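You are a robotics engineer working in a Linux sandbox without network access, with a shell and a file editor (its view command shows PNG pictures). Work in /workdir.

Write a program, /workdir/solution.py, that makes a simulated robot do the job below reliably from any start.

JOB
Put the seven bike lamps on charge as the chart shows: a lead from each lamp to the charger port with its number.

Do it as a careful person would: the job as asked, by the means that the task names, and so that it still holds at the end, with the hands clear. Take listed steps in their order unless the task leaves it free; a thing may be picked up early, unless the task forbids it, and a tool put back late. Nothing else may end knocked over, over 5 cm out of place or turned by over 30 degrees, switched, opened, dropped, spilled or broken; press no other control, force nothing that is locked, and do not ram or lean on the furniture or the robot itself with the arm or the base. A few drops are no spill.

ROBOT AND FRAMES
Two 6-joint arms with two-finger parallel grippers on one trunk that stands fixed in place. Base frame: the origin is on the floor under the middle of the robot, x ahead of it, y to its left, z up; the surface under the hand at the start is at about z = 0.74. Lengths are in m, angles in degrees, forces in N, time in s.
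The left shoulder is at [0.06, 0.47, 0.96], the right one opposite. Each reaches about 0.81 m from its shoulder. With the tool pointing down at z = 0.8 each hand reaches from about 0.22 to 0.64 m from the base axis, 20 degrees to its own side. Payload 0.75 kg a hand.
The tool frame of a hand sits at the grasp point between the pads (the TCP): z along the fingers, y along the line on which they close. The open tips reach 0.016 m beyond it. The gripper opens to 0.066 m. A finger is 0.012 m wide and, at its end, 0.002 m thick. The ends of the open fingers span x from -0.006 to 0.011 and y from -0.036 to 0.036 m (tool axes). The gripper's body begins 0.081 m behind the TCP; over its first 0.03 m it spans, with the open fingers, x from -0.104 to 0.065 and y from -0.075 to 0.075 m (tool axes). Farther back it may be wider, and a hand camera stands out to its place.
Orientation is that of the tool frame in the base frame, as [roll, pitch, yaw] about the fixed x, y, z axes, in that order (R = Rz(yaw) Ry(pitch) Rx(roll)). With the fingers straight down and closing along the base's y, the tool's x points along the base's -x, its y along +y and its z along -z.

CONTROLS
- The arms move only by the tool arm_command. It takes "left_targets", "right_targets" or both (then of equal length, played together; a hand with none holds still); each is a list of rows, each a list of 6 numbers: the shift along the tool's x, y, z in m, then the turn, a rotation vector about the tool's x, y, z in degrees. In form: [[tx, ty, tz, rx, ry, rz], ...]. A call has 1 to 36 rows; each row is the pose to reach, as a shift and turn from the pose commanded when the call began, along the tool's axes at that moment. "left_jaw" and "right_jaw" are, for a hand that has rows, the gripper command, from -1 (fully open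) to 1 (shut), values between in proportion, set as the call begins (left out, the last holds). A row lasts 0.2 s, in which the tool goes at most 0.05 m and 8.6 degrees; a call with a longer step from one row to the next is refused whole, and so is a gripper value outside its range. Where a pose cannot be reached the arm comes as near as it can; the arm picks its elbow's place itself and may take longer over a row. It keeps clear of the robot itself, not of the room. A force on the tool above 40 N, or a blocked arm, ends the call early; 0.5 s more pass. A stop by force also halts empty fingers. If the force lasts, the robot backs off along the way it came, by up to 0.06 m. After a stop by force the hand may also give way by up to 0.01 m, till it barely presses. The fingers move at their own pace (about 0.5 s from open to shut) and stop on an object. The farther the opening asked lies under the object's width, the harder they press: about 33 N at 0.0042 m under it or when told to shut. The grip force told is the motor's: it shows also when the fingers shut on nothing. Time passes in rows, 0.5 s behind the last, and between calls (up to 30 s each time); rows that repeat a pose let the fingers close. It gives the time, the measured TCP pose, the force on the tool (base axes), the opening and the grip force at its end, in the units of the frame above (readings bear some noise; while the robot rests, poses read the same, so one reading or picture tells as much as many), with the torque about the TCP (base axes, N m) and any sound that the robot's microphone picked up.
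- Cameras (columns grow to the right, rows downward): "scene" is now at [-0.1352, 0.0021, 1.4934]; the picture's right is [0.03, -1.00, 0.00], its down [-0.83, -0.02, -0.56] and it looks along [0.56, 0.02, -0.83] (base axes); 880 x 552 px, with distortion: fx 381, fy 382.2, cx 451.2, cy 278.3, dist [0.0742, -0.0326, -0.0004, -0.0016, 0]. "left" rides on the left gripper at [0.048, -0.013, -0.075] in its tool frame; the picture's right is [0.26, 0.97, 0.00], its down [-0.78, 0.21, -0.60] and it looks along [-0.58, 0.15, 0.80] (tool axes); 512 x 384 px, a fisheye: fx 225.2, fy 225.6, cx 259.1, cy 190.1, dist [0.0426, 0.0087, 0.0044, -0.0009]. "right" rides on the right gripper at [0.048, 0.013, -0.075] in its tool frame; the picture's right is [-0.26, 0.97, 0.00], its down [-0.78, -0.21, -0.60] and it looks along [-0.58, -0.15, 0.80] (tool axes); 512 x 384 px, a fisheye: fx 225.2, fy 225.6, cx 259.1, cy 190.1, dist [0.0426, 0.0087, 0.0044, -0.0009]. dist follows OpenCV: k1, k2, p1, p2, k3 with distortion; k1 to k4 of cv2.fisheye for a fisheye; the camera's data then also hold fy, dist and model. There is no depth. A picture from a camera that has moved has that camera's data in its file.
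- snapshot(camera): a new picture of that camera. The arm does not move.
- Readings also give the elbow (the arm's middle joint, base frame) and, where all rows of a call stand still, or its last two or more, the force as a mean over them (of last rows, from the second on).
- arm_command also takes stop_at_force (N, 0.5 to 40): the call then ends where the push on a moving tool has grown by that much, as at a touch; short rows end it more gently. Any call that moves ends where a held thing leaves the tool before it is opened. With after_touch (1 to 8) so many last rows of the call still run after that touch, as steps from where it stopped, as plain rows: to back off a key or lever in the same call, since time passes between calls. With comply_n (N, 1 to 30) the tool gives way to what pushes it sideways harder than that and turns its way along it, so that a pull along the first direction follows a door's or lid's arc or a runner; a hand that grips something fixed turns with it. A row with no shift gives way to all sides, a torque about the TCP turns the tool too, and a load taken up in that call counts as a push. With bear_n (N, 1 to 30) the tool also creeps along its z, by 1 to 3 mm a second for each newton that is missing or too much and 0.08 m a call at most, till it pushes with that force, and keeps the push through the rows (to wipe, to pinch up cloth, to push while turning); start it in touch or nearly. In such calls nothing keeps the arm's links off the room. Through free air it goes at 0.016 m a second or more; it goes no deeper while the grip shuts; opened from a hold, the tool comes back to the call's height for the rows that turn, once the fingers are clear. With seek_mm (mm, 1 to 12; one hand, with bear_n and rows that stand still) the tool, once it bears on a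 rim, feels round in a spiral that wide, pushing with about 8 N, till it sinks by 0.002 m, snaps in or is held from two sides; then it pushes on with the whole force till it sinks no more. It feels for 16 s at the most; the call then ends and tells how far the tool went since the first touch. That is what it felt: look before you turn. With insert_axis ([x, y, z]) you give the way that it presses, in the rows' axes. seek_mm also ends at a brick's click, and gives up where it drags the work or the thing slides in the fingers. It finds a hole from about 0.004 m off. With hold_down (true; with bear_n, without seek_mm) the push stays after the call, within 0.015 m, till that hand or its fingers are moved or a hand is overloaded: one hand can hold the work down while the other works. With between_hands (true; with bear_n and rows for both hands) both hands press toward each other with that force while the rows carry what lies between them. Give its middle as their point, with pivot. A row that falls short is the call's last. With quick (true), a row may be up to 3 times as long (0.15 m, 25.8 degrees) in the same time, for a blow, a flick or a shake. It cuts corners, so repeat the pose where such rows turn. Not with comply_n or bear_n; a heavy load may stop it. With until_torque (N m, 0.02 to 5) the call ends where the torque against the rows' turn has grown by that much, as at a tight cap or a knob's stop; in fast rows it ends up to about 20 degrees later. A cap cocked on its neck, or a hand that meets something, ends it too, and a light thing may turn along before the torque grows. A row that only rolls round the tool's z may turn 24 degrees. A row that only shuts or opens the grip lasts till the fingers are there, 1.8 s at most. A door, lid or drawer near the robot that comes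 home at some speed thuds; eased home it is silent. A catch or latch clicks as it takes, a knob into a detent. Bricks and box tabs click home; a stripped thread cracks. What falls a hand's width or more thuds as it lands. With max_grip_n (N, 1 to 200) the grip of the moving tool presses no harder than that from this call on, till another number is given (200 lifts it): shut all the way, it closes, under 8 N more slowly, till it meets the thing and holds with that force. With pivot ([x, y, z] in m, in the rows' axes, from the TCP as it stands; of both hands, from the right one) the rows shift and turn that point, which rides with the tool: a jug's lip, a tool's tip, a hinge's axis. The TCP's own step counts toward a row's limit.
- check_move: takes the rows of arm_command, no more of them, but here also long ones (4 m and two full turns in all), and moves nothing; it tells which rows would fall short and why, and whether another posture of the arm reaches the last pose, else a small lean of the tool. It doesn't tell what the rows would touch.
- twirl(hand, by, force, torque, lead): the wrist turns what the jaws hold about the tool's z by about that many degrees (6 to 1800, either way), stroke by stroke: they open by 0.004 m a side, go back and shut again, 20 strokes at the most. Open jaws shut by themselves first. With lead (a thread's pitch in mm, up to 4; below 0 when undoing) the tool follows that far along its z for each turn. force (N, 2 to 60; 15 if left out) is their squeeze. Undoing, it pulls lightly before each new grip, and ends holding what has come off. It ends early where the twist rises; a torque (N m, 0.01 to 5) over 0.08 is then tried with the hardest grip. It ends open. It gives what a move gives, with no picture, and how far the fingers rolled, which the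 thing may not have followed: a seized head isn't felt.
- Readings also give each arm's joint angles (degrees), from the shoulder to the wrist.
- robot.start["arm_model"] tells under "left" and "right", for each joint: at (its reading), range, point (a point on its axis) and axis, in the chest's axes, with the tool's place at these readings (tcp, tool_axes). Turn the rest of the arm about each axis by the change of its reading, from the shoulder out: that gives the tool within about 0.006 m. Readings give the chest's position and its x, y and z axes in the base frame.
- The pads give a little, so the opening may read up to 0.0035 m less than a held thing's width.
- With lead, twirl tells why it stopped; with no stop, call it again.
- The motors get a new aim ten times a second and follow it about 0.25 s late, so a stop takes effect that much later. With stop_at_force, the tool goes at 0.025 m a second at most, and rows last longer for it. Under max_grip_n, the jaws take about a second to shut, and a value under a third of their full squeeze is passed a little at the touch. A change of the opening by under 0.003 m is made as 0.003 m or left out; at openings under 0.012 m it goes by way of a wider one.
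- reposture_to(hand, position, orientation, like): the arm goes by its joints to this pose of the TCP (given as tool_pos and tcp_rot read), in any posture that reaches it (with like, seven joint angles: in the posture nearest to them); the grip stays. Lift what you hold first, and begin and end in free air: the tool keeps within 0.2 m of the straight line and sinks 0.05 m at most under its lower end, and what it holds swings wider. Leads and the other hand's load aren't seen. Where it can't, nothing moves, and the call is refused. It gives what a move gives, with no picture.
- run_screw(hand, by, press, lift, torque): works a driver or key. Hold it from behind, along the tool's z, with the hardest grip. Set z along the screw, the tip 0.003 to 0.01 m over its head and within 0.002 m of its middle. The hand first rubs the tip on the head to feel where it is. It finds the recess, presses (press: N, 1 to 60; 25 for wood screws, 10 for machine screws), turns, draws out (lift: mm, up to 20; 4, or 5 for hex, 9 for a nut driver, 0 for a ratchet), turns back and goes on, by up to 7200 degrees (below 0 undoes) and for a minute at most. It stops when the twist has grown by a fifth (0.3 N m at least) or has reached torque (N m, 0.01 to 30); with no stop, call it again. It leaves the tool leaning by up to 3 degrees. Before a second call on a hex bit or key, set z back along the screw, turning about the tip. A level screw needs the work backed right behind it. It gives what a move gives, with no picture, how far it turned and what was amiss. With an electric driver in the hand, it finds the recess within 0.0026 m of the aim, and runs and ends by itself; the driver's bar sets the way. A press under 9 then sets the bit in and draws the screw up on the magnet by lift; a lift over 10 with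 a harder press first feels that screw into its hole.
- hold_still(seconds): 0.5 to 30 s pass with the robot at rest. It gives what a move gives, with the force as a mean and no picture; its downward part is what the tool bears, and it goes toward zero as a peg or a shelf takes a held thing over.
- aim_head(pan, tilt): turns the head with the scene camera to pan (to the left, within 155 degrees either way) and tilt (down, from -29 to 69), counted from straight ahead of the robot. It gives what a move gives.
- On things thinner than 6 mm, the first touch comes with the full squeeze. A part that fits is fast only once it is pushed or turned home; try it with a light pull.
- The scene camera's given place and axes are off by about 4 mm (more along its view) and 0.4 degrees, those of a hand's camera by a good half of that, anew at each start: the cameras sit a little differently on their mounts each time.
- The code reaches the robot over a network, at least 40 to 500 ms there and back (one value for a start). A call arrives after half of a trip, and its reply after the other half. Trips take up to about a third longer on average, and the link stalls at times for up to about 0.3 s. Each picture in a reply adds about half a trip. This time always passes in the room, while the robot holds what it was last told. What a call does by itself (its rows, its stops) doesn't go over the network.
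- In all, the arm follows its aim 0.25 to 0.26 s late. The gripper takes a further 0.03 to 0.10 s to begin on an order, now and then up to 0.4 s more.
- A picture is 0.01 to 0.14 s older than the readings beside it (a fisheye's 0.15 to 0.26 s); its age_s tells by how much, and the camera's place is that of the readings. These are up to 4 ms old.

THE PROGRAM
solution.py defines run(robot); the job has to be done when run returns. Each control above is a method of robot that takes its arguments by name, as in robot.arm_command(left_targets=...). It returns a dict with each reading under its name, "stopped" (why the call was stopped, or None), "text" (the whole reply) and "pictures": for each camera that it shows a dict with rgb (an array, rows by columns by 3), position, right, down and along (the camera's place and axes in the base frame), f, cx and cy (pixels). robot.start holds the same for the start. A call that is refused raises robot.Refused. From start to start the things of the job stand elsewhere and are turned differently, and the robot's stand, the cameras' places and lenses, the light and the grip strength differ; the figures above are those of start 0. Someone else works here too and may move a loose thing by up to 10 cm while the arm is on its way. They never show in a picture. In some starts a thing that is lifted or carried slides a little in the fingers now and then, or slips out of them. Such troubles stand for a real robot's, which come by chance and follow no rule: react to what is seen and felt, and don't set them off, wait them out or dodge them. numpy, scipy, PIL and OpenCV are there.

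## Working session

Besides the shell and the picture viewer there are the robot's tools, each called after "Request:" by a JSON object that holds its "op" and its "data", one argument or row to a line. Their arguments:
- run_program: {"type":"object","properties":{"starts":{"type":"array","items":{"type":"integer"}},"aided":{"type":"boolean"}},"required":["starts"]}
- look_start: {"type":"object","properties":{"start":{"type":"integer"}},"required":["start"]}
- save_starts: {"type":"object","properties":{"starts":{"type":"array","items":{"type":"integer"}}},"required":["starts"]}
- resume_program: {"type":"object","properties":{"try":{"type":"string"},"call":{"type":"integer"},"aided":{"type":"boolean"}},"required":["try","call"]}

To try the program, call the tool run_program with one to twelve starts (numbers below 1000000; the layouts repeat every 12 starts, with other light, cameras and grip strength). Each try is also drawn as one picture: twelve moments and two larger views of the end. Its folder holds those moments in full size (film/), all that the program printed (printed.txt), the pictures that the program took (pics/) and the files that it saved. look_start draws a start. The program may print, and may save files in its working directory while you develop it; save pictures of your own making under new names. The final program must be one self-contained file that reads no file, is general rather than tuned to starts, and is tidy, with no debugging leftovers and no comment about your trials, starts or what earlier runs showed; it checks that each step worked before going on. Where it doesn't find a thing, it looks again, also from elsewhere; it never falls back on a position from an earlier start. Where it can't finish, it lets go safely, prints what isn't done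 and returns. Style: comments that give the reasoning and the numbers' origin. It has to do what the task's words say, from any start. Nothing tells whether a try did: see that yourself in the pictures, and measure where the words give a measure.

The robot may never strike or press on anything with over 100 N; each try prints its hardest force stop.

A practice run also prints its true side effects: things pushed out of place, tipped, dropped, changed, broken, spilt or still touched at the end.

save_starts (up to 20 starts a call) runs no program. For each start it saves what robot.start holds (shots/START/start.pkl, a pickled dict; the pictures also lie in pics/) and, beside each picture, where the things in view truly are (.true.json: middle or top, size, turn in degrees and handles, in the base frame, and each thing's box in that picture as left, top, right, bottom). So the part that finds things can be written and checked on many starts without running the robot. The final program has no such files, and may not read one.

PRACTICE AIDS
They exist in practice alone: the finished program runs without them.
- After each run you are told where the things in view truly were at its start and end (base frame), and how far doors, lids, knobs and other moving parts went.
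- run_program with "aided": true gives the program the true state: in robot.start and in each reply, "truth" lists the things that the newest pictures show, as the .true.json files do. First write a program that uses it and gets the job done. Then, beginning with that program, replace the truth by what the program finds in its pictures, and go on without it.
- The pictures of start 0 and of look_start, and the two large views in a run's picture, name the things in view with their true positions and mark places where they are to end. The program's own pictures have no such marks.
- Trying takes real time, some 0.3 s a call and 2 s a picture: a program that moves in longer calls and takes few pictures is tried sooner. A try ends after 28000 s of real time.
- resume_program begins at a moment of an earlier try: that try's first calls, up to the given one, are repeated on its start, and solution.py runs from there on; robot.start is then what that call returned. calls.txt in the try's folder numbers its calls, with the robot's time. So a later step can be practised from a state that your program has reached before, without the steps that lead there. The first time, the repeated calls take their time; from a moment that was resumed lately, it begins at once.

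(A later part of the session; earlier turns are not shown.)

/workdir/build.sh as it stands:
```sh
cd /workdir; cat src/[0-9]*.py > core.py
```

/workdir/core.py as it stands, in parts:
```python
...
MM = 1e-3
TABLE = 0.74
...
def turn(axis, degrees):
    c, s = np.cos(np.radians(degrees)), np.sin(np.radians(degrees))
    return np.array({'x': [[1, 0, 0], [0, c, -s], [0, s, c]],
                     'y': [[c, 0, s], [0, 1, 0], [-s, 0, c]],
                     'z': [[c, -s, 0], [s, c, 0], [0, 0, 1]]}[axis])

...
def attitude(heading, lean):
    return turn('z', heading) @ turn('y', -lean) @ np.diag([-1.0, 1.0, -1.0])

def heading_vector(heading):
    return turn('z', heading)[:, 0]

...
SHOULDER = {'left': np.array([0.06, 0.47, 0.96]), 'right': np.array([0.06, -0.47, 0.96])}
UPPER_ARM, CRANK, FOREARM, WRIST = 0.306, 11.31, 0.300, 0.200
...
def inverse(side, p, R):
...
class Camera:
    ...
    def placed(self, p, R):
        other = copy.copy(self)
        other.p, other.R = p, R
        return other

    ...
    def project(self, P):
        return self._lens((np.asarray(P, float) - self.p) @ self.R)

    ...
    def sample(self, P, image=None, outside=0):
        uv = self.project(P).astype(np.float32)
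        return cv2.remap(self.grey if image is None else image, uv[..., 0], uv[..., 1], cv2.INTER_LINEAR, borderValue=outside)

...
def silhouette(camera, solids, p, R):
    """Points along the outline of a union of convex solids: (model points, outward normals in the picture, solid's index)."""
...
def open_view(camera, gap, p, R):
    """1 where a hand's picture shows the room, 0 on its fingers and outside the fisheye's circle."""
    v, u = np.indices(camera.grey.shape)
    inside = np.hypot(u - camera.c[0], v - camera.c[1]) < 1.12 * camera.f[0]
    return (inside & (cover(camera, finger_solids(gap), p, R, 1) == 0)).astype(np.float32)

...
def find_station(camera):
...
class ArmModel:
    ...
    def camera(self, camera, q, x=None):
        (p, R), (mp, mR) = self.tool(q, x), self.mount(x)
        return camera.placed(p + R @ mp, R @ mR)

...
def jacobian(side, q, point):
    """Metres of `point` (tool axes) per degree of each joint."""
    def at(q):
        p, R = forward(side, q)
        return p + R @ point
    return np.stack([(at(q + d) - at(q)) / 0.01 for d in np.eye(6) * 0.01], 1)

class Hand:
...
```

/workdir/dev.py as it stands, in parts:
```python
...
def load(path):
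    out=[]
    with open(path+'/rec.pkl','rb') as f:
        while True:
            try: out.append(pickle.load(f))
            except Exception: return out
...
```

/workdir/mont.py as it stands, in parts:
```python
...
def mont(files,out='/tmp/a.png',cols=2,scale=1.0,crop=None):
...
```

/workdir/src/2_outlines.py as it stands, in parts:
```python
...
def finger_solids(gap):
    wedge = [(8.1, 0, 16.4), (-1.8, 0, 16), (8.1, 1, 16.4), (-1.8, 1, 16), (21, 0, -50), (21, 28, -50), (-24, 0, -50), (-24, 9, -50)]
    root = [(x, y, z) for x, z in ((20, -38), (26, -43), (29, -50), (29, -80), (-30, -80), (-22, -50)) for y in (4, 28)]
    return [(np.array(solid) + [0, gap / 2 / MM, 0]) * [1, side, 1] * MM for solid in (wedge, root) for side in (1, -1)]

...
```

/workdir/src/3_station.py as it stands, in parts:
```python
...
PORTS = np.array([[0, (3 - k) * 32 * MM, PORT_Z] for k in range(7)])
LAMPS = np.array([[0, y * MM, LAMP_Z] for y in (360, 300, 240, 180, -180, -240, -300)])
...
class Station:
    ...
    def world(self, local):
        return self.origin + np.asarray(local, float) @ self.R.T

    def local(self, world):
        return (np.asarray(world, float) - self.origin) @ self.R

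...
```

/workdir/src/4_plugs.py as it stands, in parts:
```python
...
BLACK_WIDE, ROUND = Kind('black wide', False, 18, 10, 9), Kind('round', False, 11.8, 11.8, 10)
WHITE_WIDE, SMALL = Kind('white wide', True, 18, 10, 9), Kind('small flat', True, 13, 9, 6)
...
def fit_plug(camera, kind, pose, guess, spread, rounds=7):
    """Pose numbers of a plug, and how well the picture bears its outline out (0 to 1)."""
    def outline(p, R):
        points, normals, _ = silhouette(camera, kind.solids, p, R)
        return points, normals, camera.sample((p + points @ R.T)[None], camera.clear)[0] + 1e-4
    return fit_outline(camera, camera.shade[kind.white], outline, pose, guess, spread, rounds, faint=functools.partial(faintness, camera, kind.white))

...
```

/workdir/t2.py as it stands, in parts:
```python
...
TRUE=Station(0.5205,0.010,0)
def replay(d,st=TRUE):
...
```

View /tmp/a.png

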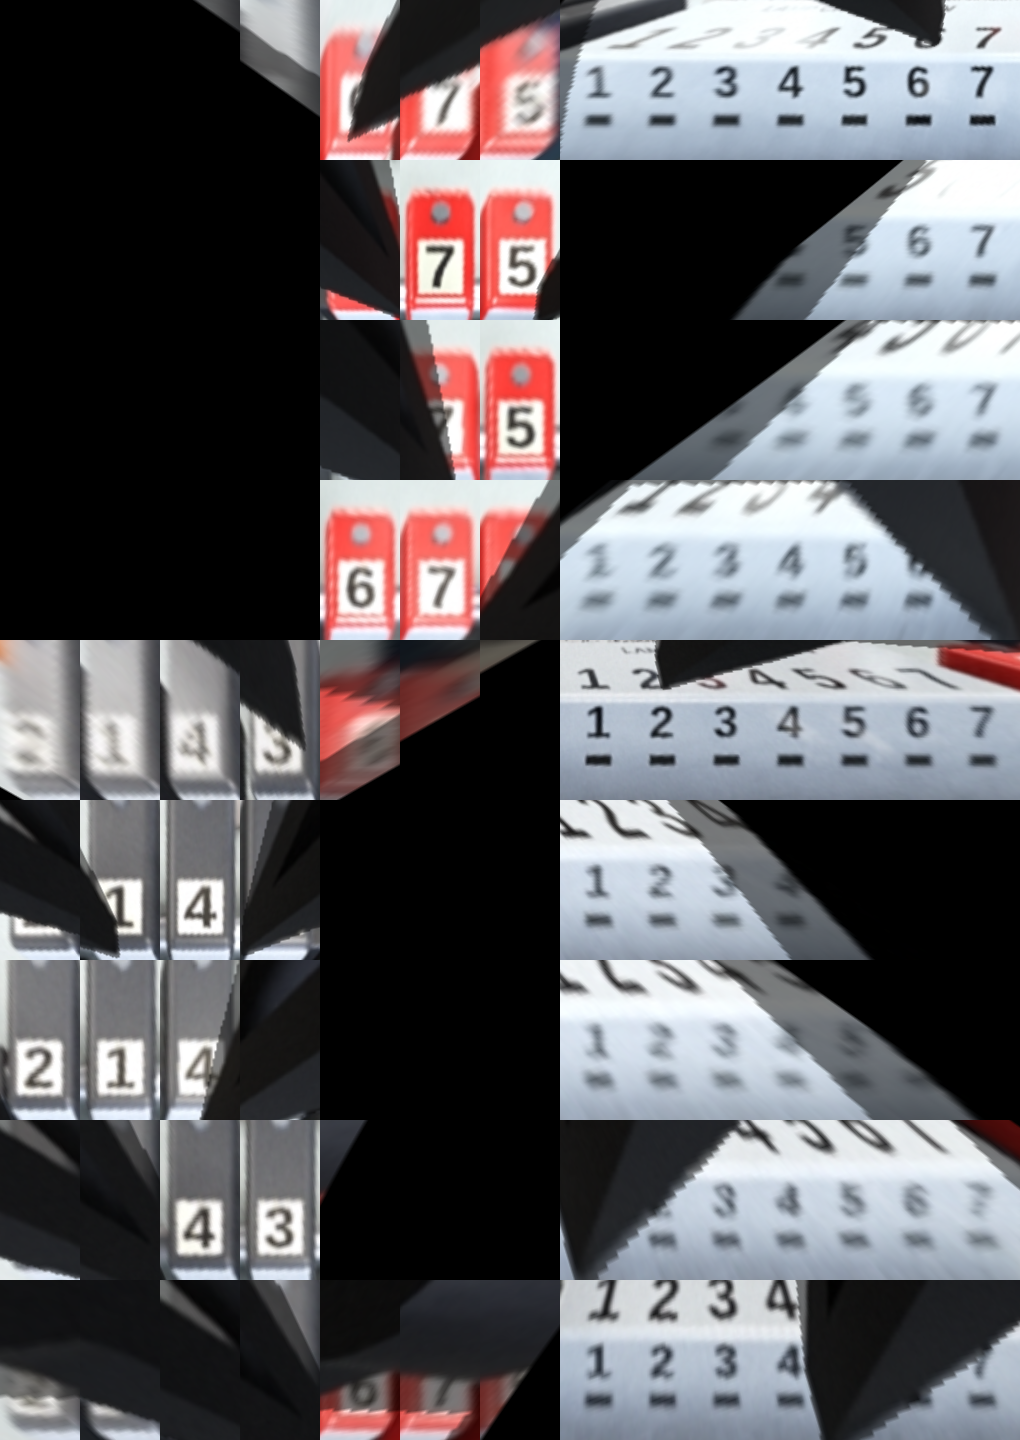

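```bash
cd /workdir && cat >> src/3_station.py <<'E'
class Numbers:
    """Keeps the sharpest view of each lamp's label and each port's digit, and matches them."""
    def __init__(self, station):
        v, u = np.mgrid[23:-24:-1, 18:-19:-1] * 0.5 * MM
        labels = [lamp + np.stack([21 * MM + 1.37 * v, 1.37 * u, 14 * MM + 0 * u], -1) for lamp in LAMPS]
        digits = [port + np.stack([0 * u, u, 19.3 * MM + v], -1)[6:-6, 6:-6] for port in PORTS]
        self.grids = [station.world(grid) for grid in labels + digits]
        self.patches, self.sharpness = [None] * 14, np.zeros(14)

    def see(self, camera):
        for k, grid in enumerate(self.grids):
            a, b, c = camera.project(grid[[15, 16, 15], [12, 12, 13]])
            sharpness = np.linalg.svd([b - a, c - a])[1][1]
            if sharpness > self.sharpness[k] and camera.sample(grid[4:-4, 5:-5], camera.clear).min() > 0.5:
                self.patches[k], self.sharpness[k] = cv2.GaussianBlur(camera.sample(grid), (0, 0), 1.0), sharpness

    def read(self):
        """The port of each lamp, and the lamps whose match is in doubt."""
        match = np.array([[0 if label is None or digit is None else cv2.matchTemplate(label, digit, cv2.TM_CCOEFF_NORMED).max()
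                           for digit in self.patches[7:]] for label in self.patches[:7]])
        ports = linear_sum_assignment(-match)[1]
        self.match = match
        return ports, [k for k, port in enumerate(ports) if match[k, port] < max(0.75, match[k].max())]

E
cat >> src/4_plugs.py <<'E'
def fit_held(camera, kind, held, spread):
    """`camera` and the plug's pose `held` are in tool axes. Spread: along, across, up (mm), pitch, yaw."""
    def pose(x):
        return held[0] + held[1] @ x[:3] * MM, held[1] @ turn('y', x[3]) @ turn('z', x[4])
    x, match = fit_plug(camera, kind, pose, np.zeros(5), spread, 10)
    return pose(x), match, x

E
sh build.sh
cat > /tmp/v13.py <<'E'
import sys; sys.path.insert(0,'/workdir')
from t2 import *
ims=[]
def do(out,s,kind,name,shut,later,sock):
    o=out[shut]; p,R=o['tool']; T=[t for t in o['truth'] if t['name']==name]; t=min(T,key=lambda t:np.linalg.norm(np.array(t['centre'])-p)); hd=t['yaw']+90
    c=np.array(t['centre'])+heading_vector(hd)*(10*MM-kind.tongue)/2; c[2]=TABLE+kind.height/2
    q=R.T@(c-p); q[1]=0; ax=R.T@heading_vector(hd); held=(q,attitude(0,np.degrees(np.arctan2(ax[2],-ax[0]))).T)
    line='%d %-10s'%(s,kind.name)
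    for i in (shut,)+later:
        o=out[i]; cam=o['cam']; cam.clear=open_view(cam,o['gap'],*o['tool']); c2=cam.placed(*o['mount'])
        h,m,x=fit_held(c2,kind,held,[1.5,.4,.5,3,1]); tip=held[1].T@(h[0]+h[1]@kind.tip-held[0])-kind.tip
        line+=' | %.2f %4.1f %4.1f %4.1f p%4.1f y%4.1f'%(m,*tip*1000,x[3],x[4])
        if i==later[-2] and (s%2==0 or s<20):
            pts=silhouette(c2,kind.solids,*h)[0]; uv=c2.project(h[0]+pts@h[1].T); c0=np.round(c2.project(h[0])).astype(int)-50
            im=cv2.warpAffine((255*(cam.rgb/255.)**.7*(0.8+0.2*cam.clear[...,None])).astype(np.uint8),np.float32([[3,0,-3*c0[0]],[0,3,-3*c0[1]]]),(300,300),flags=cv2.INTER_CUBIC)
            for u in uv: cv2.circle(im,tuple(np.round((u-c0)*3).astype(int)),1,(255,0,0),-1)
            ims.append(im[::-1,::-1].copy())
    if sock is not None: p,R=o['tool']; line+='  tip@'+str((TRUE.local(p+R@(h[0]+h[1]@kind.tip))-sock)*1000)
    print(line)
for s in range(24,32):
    out,R=replay('runs/010_start%d'%s)
    N=Numbers(TRUE)
    for i in sorted(out):
        if i<29: o=out[i]; o['cam'].clear=open_view(o['cam'],o['gap'],*o['tool']); N.see(o['cam'])
    r=N.read(); m=np.sort(N.match,1); print(r[0]+1,r[1],(m[:,-1]*100).astype(int),(m[:,-2]*100).astype(int))
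    do(out,s,SMALL,'small flat plug',33,(35,37,39),None); do(out,s,WHITE_WIDE,'wide flat plug',48,(52,56,58),PORTS[2])
for s in (12,15,13,16):
    out,R=replay('runs/009_start%d'%s); do(out,s,*((BLACK_WIDE,'wide flat plug') if s in (12,15) else (ROUND,'round plug')),14,(16,18,22,24),None)
mont(ims,cols=6)
E
python /tmp/v13.py
```

```text
[2 1 4 3 6 7 5] [] [93 97 97 93 95 98 96] [66 59 53 69 74 66 83]
24 small flat | 0.94  0.5  0.1 -0.7 p 1.9 y 0.2 | 0.88  0.1  0.2  0.1 p-0.4 y 0.1 | 0.90  0.1  0.1 -0.1 p 0.3 y 0.0 | 0.93  0.0  0.1  0.0 p 0.0 y 0.0
24 white wide | 0.96  0.5  0.0  0.3 p-0.6 y-0.0 | 0.95  0.5  0.0  0.3 p-0.4 y-0.3 | 0.96  0.8  0.0 -0.0 p 0.4 y-0.2 | 0.95  0.6  0.0 -0.2 p 0.7 y-0.2  tip@[ 8.6 -0.6 -0.9]
[2 1 4 3 6 7 5] [] [94 97 97 93 93 98 95] [70 57 52 69 70 64 84]
25 small flat | 0.95 -0.1  0.0  0.1 p-0.2 y 0.3 | 0.89 -0.2  0.1  0.1 p-0.2 y-0.0 | 0.79  0.1  0.4 -0.0 p-0.3 y 0.9 | 0.79 -0.3  0.2  0.1 p-0.2 y 0.5
25 white wide | 0.96 -0.1  0.0  0.3 p-0.7 y 0.2 | 0.95  0.1  0.0  0.1 p-0.2 y 0.1 | 0.96  0.2 -0.0 -0.0 p 0.1 y 0.0 | 0.96  0.1  0.0 -0.1 p 0.3 y-0.0  tip@[ 8.  -0.4 -1. ]
[2 1 4 3 6 7 5] [] [94 92 98 93 94 98 96] [69 59 47 65 71 63 82]
26 small flat | 0.95  0.2  0.0  0.1 p-0.3 y 0.0 | 0.73  0.3  0.1  0.6 p-1.3 y-0.1 | 0.88  0.3  0.2  0.1 p-0.3 y 0.0 | 0.90  0.3  0.2  0.1 p-0.1 y-0.1
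26 white wide | 0.96  0.4  0.0 -0.2 p 0.7 y-0.2 | 0.95  0.4  0.1 -0.3 p 0.8 y-0.3 | 0.95 -0.1  0.0  0.1 p-0.1 y-0.5 | 0.96 -0.0  0.0  0.3 p-0.5 y-0.3  tip@[ -0.3 -14.   -7.1]
[2 1 4 3 6 7 5] [] [95 97 97 93 95 98 95] [67 58 53 69 72 63 84]
27 small flat | 0.92 -0.3  0.4  0.2 p-0.3 y 0.2 | 0.87 -0.6  0.1  0.0 p-0.1 y-0.0 | 0.93 -0.5 -0.0  0.1 p-0.3 y-0.1 | 0.93 -0.4  0.0 -0.0 p 0.1 y-0.2
27 white wide | 0.85  0.4  0.2  0.3 p-0.5 y 0.1 | 0.95  0.2  0.0 -0.1 p 0.4 y-0.1 | 0.95  0.0  0.0  0.1 p-0.2 y-0.1 | 0.96 -0.4  0.0  1.0 p-2.5 y 0.2  tip@[ 0.2 -6.  -0.1]
[2 1 4 3 6 7 5] [] [95 97 96 94 95 98 95] [69 58 54 69 70 64 86]
28 small flat | 0.94  0.3  0.0 -0.0 p 0.1 y-0.0 | 0.84  0.4  0.1  0.1 p-0.3 y-0.2 | 0.92  0.4  0.1 -0.0 p 0.2 y-0.2 | 0.93  0.4  0.1  0.0 p 0.1 y-0.1
28 white wide | 0.96  0.9  0.1 -0.4 p 1.2 y-0.0 | 0.96  0.8  0.0 -0.3 p 0.8 y-0.0 | 0.96  0.5 -0.0 -0.2 p 0.8 y-0.4 | 0.95  0.6  0.0  0.1 p-0.1 y 0.1  tip@[ 8.6 -0.6 -0.9]
[2 1 4 3 6 7 5] [] [95 97 97 94 95 96 94] [67 59 54 68 71 63 87]
29 small flat | 0.95  0.5  0.0 -0.1 p 0.3 y 0.0 | 0.90  0.3  0.1  0.0 p 0.1 y-0.2 | 0.91  0.4  0.1  0.1 p-0.1 y-0.1 | 0.93  0.4  0.1 -0.0 p 0.2 y-0.0
29 white wide | 0.96  0.5  0.0 -0.1 p 0.4 y-0.1 | 0.93  0.5  0.0 -0.2 p 0.6 y-0.4 | 0.96  0.4 -0.0 -0.2 p 0.6 y-0.5 | 0.96  0.5  0.0 -0.1 p 0.3 y 0.1  tip@[ 8.6 -0.4 -0.4]
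[2 1 4 3 6 7 5] [] [96 94 97 93 95 97 94] [68 59 48 67 72 64 86]
30 small flat | 0.95  0.2  0.0  0.3 p-0.8 y 0.4 | 0.86  0.5 -0.0 -0.0 p 0.1 y 0.1 | 0.90  0.5  0.0 -0.0 p 0.1 y 0.1 | 0.92  0.6  0.0 -0.1 p 0.4 y 0.1
30 white wide | 0.24  2.0 -0.2  1.1 p-2.4 y 0.6 | 0.51  4.8  0.4 -2.5 p 6.9 y 0.6 | 0.52  5.2  0.1 -2.6 p 7.3 y 0.4 | 0.21  3.7 -0.2  0.4 p-0.9 y-0.5  tip@[ 4.6 -4.9 -2.7]
[2 1 4 3 6 7 5] [] [96 97 97 93 94 97 95] [69 58 50 70 69 66 82]
31 small flat | 0.96  0.2  0.0  0.1 p-0.4 y 0.3 | 0.90  0.5  0.1 -0.1 p 0.4 y 0.3 | 0.78  0.5  0.2 -0.2 p 0.5 y 0.6 | 0.82  0.4  0.1 -0.1 p 0.5 y 0.3
31 white wide | 0.96  0.3  0.0  0.1 p-0.1 y-0.1 | 0.96  0.3  0.0  0.2 p-0.2 y-0.3 | 0.95  0.3  0.0  0.2 p-0.3 y-0.3 | 0.96 -0.0  0.0 -0.0 p 0.1 y 0.1  tip@[ 4.4 -0.5 -1.1]
12 black wide | 0.68 -0.0  0.4  0.1 p-0.0 y-1.1 | 0.85  0.4  0.1 -0.6 p 1.9 y-1.0 | 0.81  0.2 -0.1 -0.4 p 1.3 y-1.4 | 0.77  0.2 -0.0 -0.3 p 1.1 y-1.3 | 0.74  0.2  0.8  0.9 p-2.1 y 0.4
15 black wide | 0.71  0.3  0.1 -0.6 p 1.3 y-0.2 | 0.86  0.3 -0.0 -0.6 p 1.3 y-0.2 | 0.79  0.2 -0.1 -0.5 p 1.0 y-0.4 | 0.75  0.1 -0.1 -0.5 p 0.9 y-0.3 | 0.72 -0.3  0.0  0.3 p-1.0 y 0.6
13 round      | 0.83  0.3  0.2  0.3 p-0.7 y 0.3 | 0.88  0.5  0.1 -0.0 p 0.1 y 0.4 | 0.85  0.5  0.3 -0.1 p 0.4 y 0.6 | 0.79  0.5  0.3 -0.2 p 0.6 y 0.6 | 0.79  0.4  0.3 -0.0 p 0.2 y 0.7
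16 round      | 0.68  0.6  0.9  0.6 p-1.2 y 0.3 | 0.86  0.8  0.4  0.1 p 0.1 y-0.2 | 0.82  1.1  0.5  0.6 p-0.8 y-0.1 | 0.81  0.6  0.4 -0.1 p 0.6 y-0.2 | 0.85  0.9  0.6  0.4 p-0.4 y 0.1
```

View /tmp/a.png

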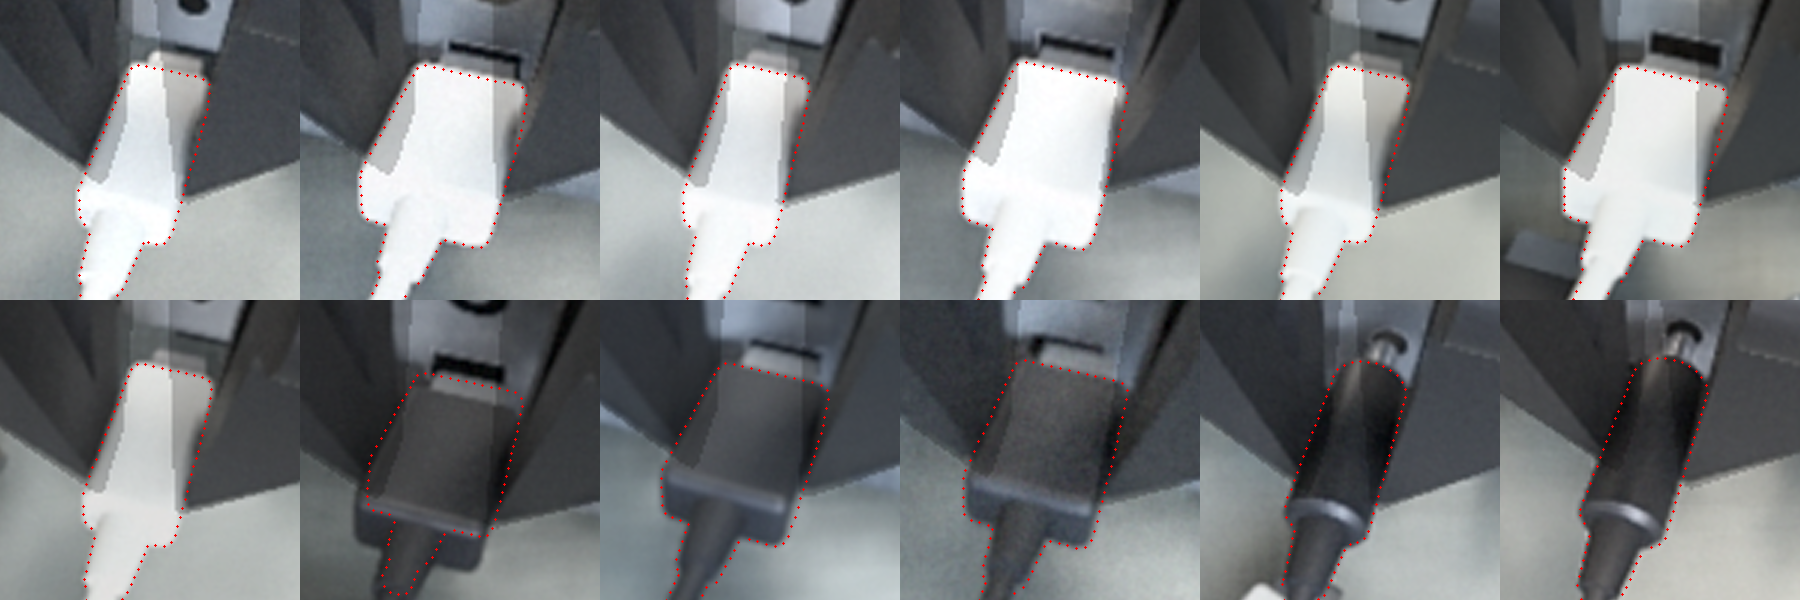

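```bash
cd /workdir && sed -i 's/(21, 0, -50), (21, 28, -50), (-24, 0, -50), (-24, 9, -50)/(21, 4, -50), (21, 28, -50), (-24, 4, -50), (-24, 9, -50)/; s/for y in (4, 28)/for y in (5, 28)/' src/2_outlines.py && sh build.sh
cat > /tmp/v14.py <<'E'
import sys; sys.path.insert(0,'/workdir')
from t2 import *
np.set_printoptions(precision=2,suppress=True,linewidth=200)
import time
for s in range(24,32):
    R=dev.load('runs/010_start%d'%s); t=time.time(); st,sc=find_station(Camera(R[3][2]['pictures']['scene'])); print(st.origin*1000,round(st.heading,2),round(float(sc),2),round(time.time()-t,1))
m=R[0][2]['arm_model']['left']; print([ (j['range']) for j in m['joints']] if 'joints' in m else m)
for side,socks in (('left',[PORTS[0],PORTS[3],LAMPS[0],LAMPS[3]]),('right',[PORTS[4],PORTS[6],LAMPS[4],LAMPS[6]])):
  for so in socks:
    for lean in (12,20,28):
        Rr=attitude(0,lean); p=TRUE.world(so)-Rr@np.array([-.016,0,.018]); q=inverse(side,p,Rr); J=jacobian(side,q,np.array([-.016,0,.018])); C=J@np.diag(Hand.GIVE*180/np.pi)@J.T
        print(side,so[1],lean,q.round(0),'%.3f'%np.linalg.norm(p-Rr[:,2]*WRIST-SHOULDER[side]),C[:,0]*1000)
E
python /tmp/v14.py
```

```text
[513.86  16.08 740.  ] 0.1 5.51 0.9
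[531.73   8.59 740.  ] 0.56 4.48 0.9
[517.68  19.97 740.  ] 0.14 5.51 0.9
[516.67  11.83 740.  ] -0.48 5.81 0.9
[526.61  16.63 740.  ] 0.35 4.81 0.9
[514.51   5.61 740.  ] 0.24 6.22 0.9
[518.68   8.05 740.  ] -0.27 8.27 0.9
[516.98   1.71 740.  ] 0.05 8.03 0.6
{'at': [32.97, 2.46, 0.0, 93.16, -0.08, 85.2, 32.72], 'range': [[-175.0, 175.0], [-104.0, 70.0], [0.0, 0.0], [2.0, 178.0], [-175.0, 175.0], [-105.0, 126.0], [-175.0, 175.0]], 'point': [[0.06, 0.47, -0.048], [0.06, 0.47, 0.0], [0.06, 0.47, 0.0], [0.1207, 0.4306, 0.2972], [0.2877, 0.3223, 0.2776], [0.3712, 0.2681, 0.2678], [0.37, 0.2691, 0.163]], 'axis': [[0.0, 0.0, -1.0], [0.5442, 0.839, 0.0], [0.0, 0.0, 0.0], [0.5442, 0.839, 0.0], [-0.8349, 0.5416, 0.098], [0.5443, 0.8389, 0.0013], [0.0113, -0.0089, 0.9999]], 'slides': [False, False, False, False, False, False, False], 'tcp': [0.369, 0.2699, 0.068], 'tool_axes': [[-0.9999, 0.0037, 0.0106], [0.0038, 1.0, 0.0089], [-0.0105, 0.0089, -0.9999]]}
left 0.096 12 [-42.  50.  65.  10.  56. -47.] 0.541 [2.16 1.61 0.69]
left 0.096 20 [-44.  47.  73.  19.  47. -56.] 0.520 [2.07 1.55 0.7 ]
left 0.096 28 [-47.  45.  80.  33.  39. -69.] 0.501 [1.96 1.53 0.68]
left 0.0 12 [-49.  77.  11.   9.  84. -49.] 0.610 [2.92 2.31 0.58]
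left 0.0 20 [-51.  65.  37.  17.  66. -56.] 0.591 [2.91 2.23 0.65]
left 0.0 28 [-53.  61.  48.  27.  56. -66.] 0.574 [2.82 2.18 0.66]
left 0.36 12 [-14.  27. 105.   5.  37. -18.] 0.414 [1.14 0.29 0.8 ]
left 0.36 20 [-15.  24. 112.  12.  25. -25.] 0.385 [1.1  0.22 0.84]
left 0.36 28 [-16.  23. 119.  34.  13. -48.] 0.359 [0.96 0.16 0.81]
left 0.18 12 [-35.  38.  84.   9.  49. -40.] 0.490 [1.62 1.13 0.7 ]
left 0.18 20 [-37.  36.  91.  19.  39. -50.] 0.466 [1.53 1.07 0.72]
left 0.18 28 [-39.  34.  97.  35.  31. -67.] 0.444 [1.42 1.05 0.68]
right -0.032 12 [48. 69. 27. -9. 76. 50.] 0.601 [ 2.85 -2.23  0.61]
right -0.032 20 [ 50.  62.  44. -17.  63.  57.] 0.582 [ 2.79 -2.14  0.66]
right -0.032 28 [ 52.  58.  54. -28.  53.  66.] 0.565 [ 2.7  -2.09  0.66]
right -0.096 12 [ 44.  53.  59. -10.  60.  48.] 0.555 [ 2.31 -1.75  0.68]
right -0.096 20 [ 46.  50.  68. -19.  50.  57.] 0.534 [ 2.22 -1.68  0.7 ]
right -0.096 28 [ 48.  48.  75. -31.  42.  69.] 0.516 [ 2.12 -1.66  0.67]
right -0.18 12 [37. 40. 80. -9. 51. 42.] 0.501 [ 1.73 -1.25  0.69]
right -0.18 20 [ 39.  37.  87. -19.  41.  52.] 0.478 [ 1.64 -1.19  0.71]
right -0.18 28 [ 41.  36.  93. -34.  33.  67.] 0.457 [ 1.53 -1.17  0.68]
right -0.3 12 [24. 30. 98. -8. 41. 29.] 0.440 [ 1.27 -0.61  0.76]
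right -0.3 20 [ 26.  28. 105. -17.  30.  40.] 0.413 [ 1.19 -0.54  0.78]
right -0.3 28 [ 28.  27. 112. -38.  21.  61.] 0.389 [ 1.05 -0.52  0.74]
```

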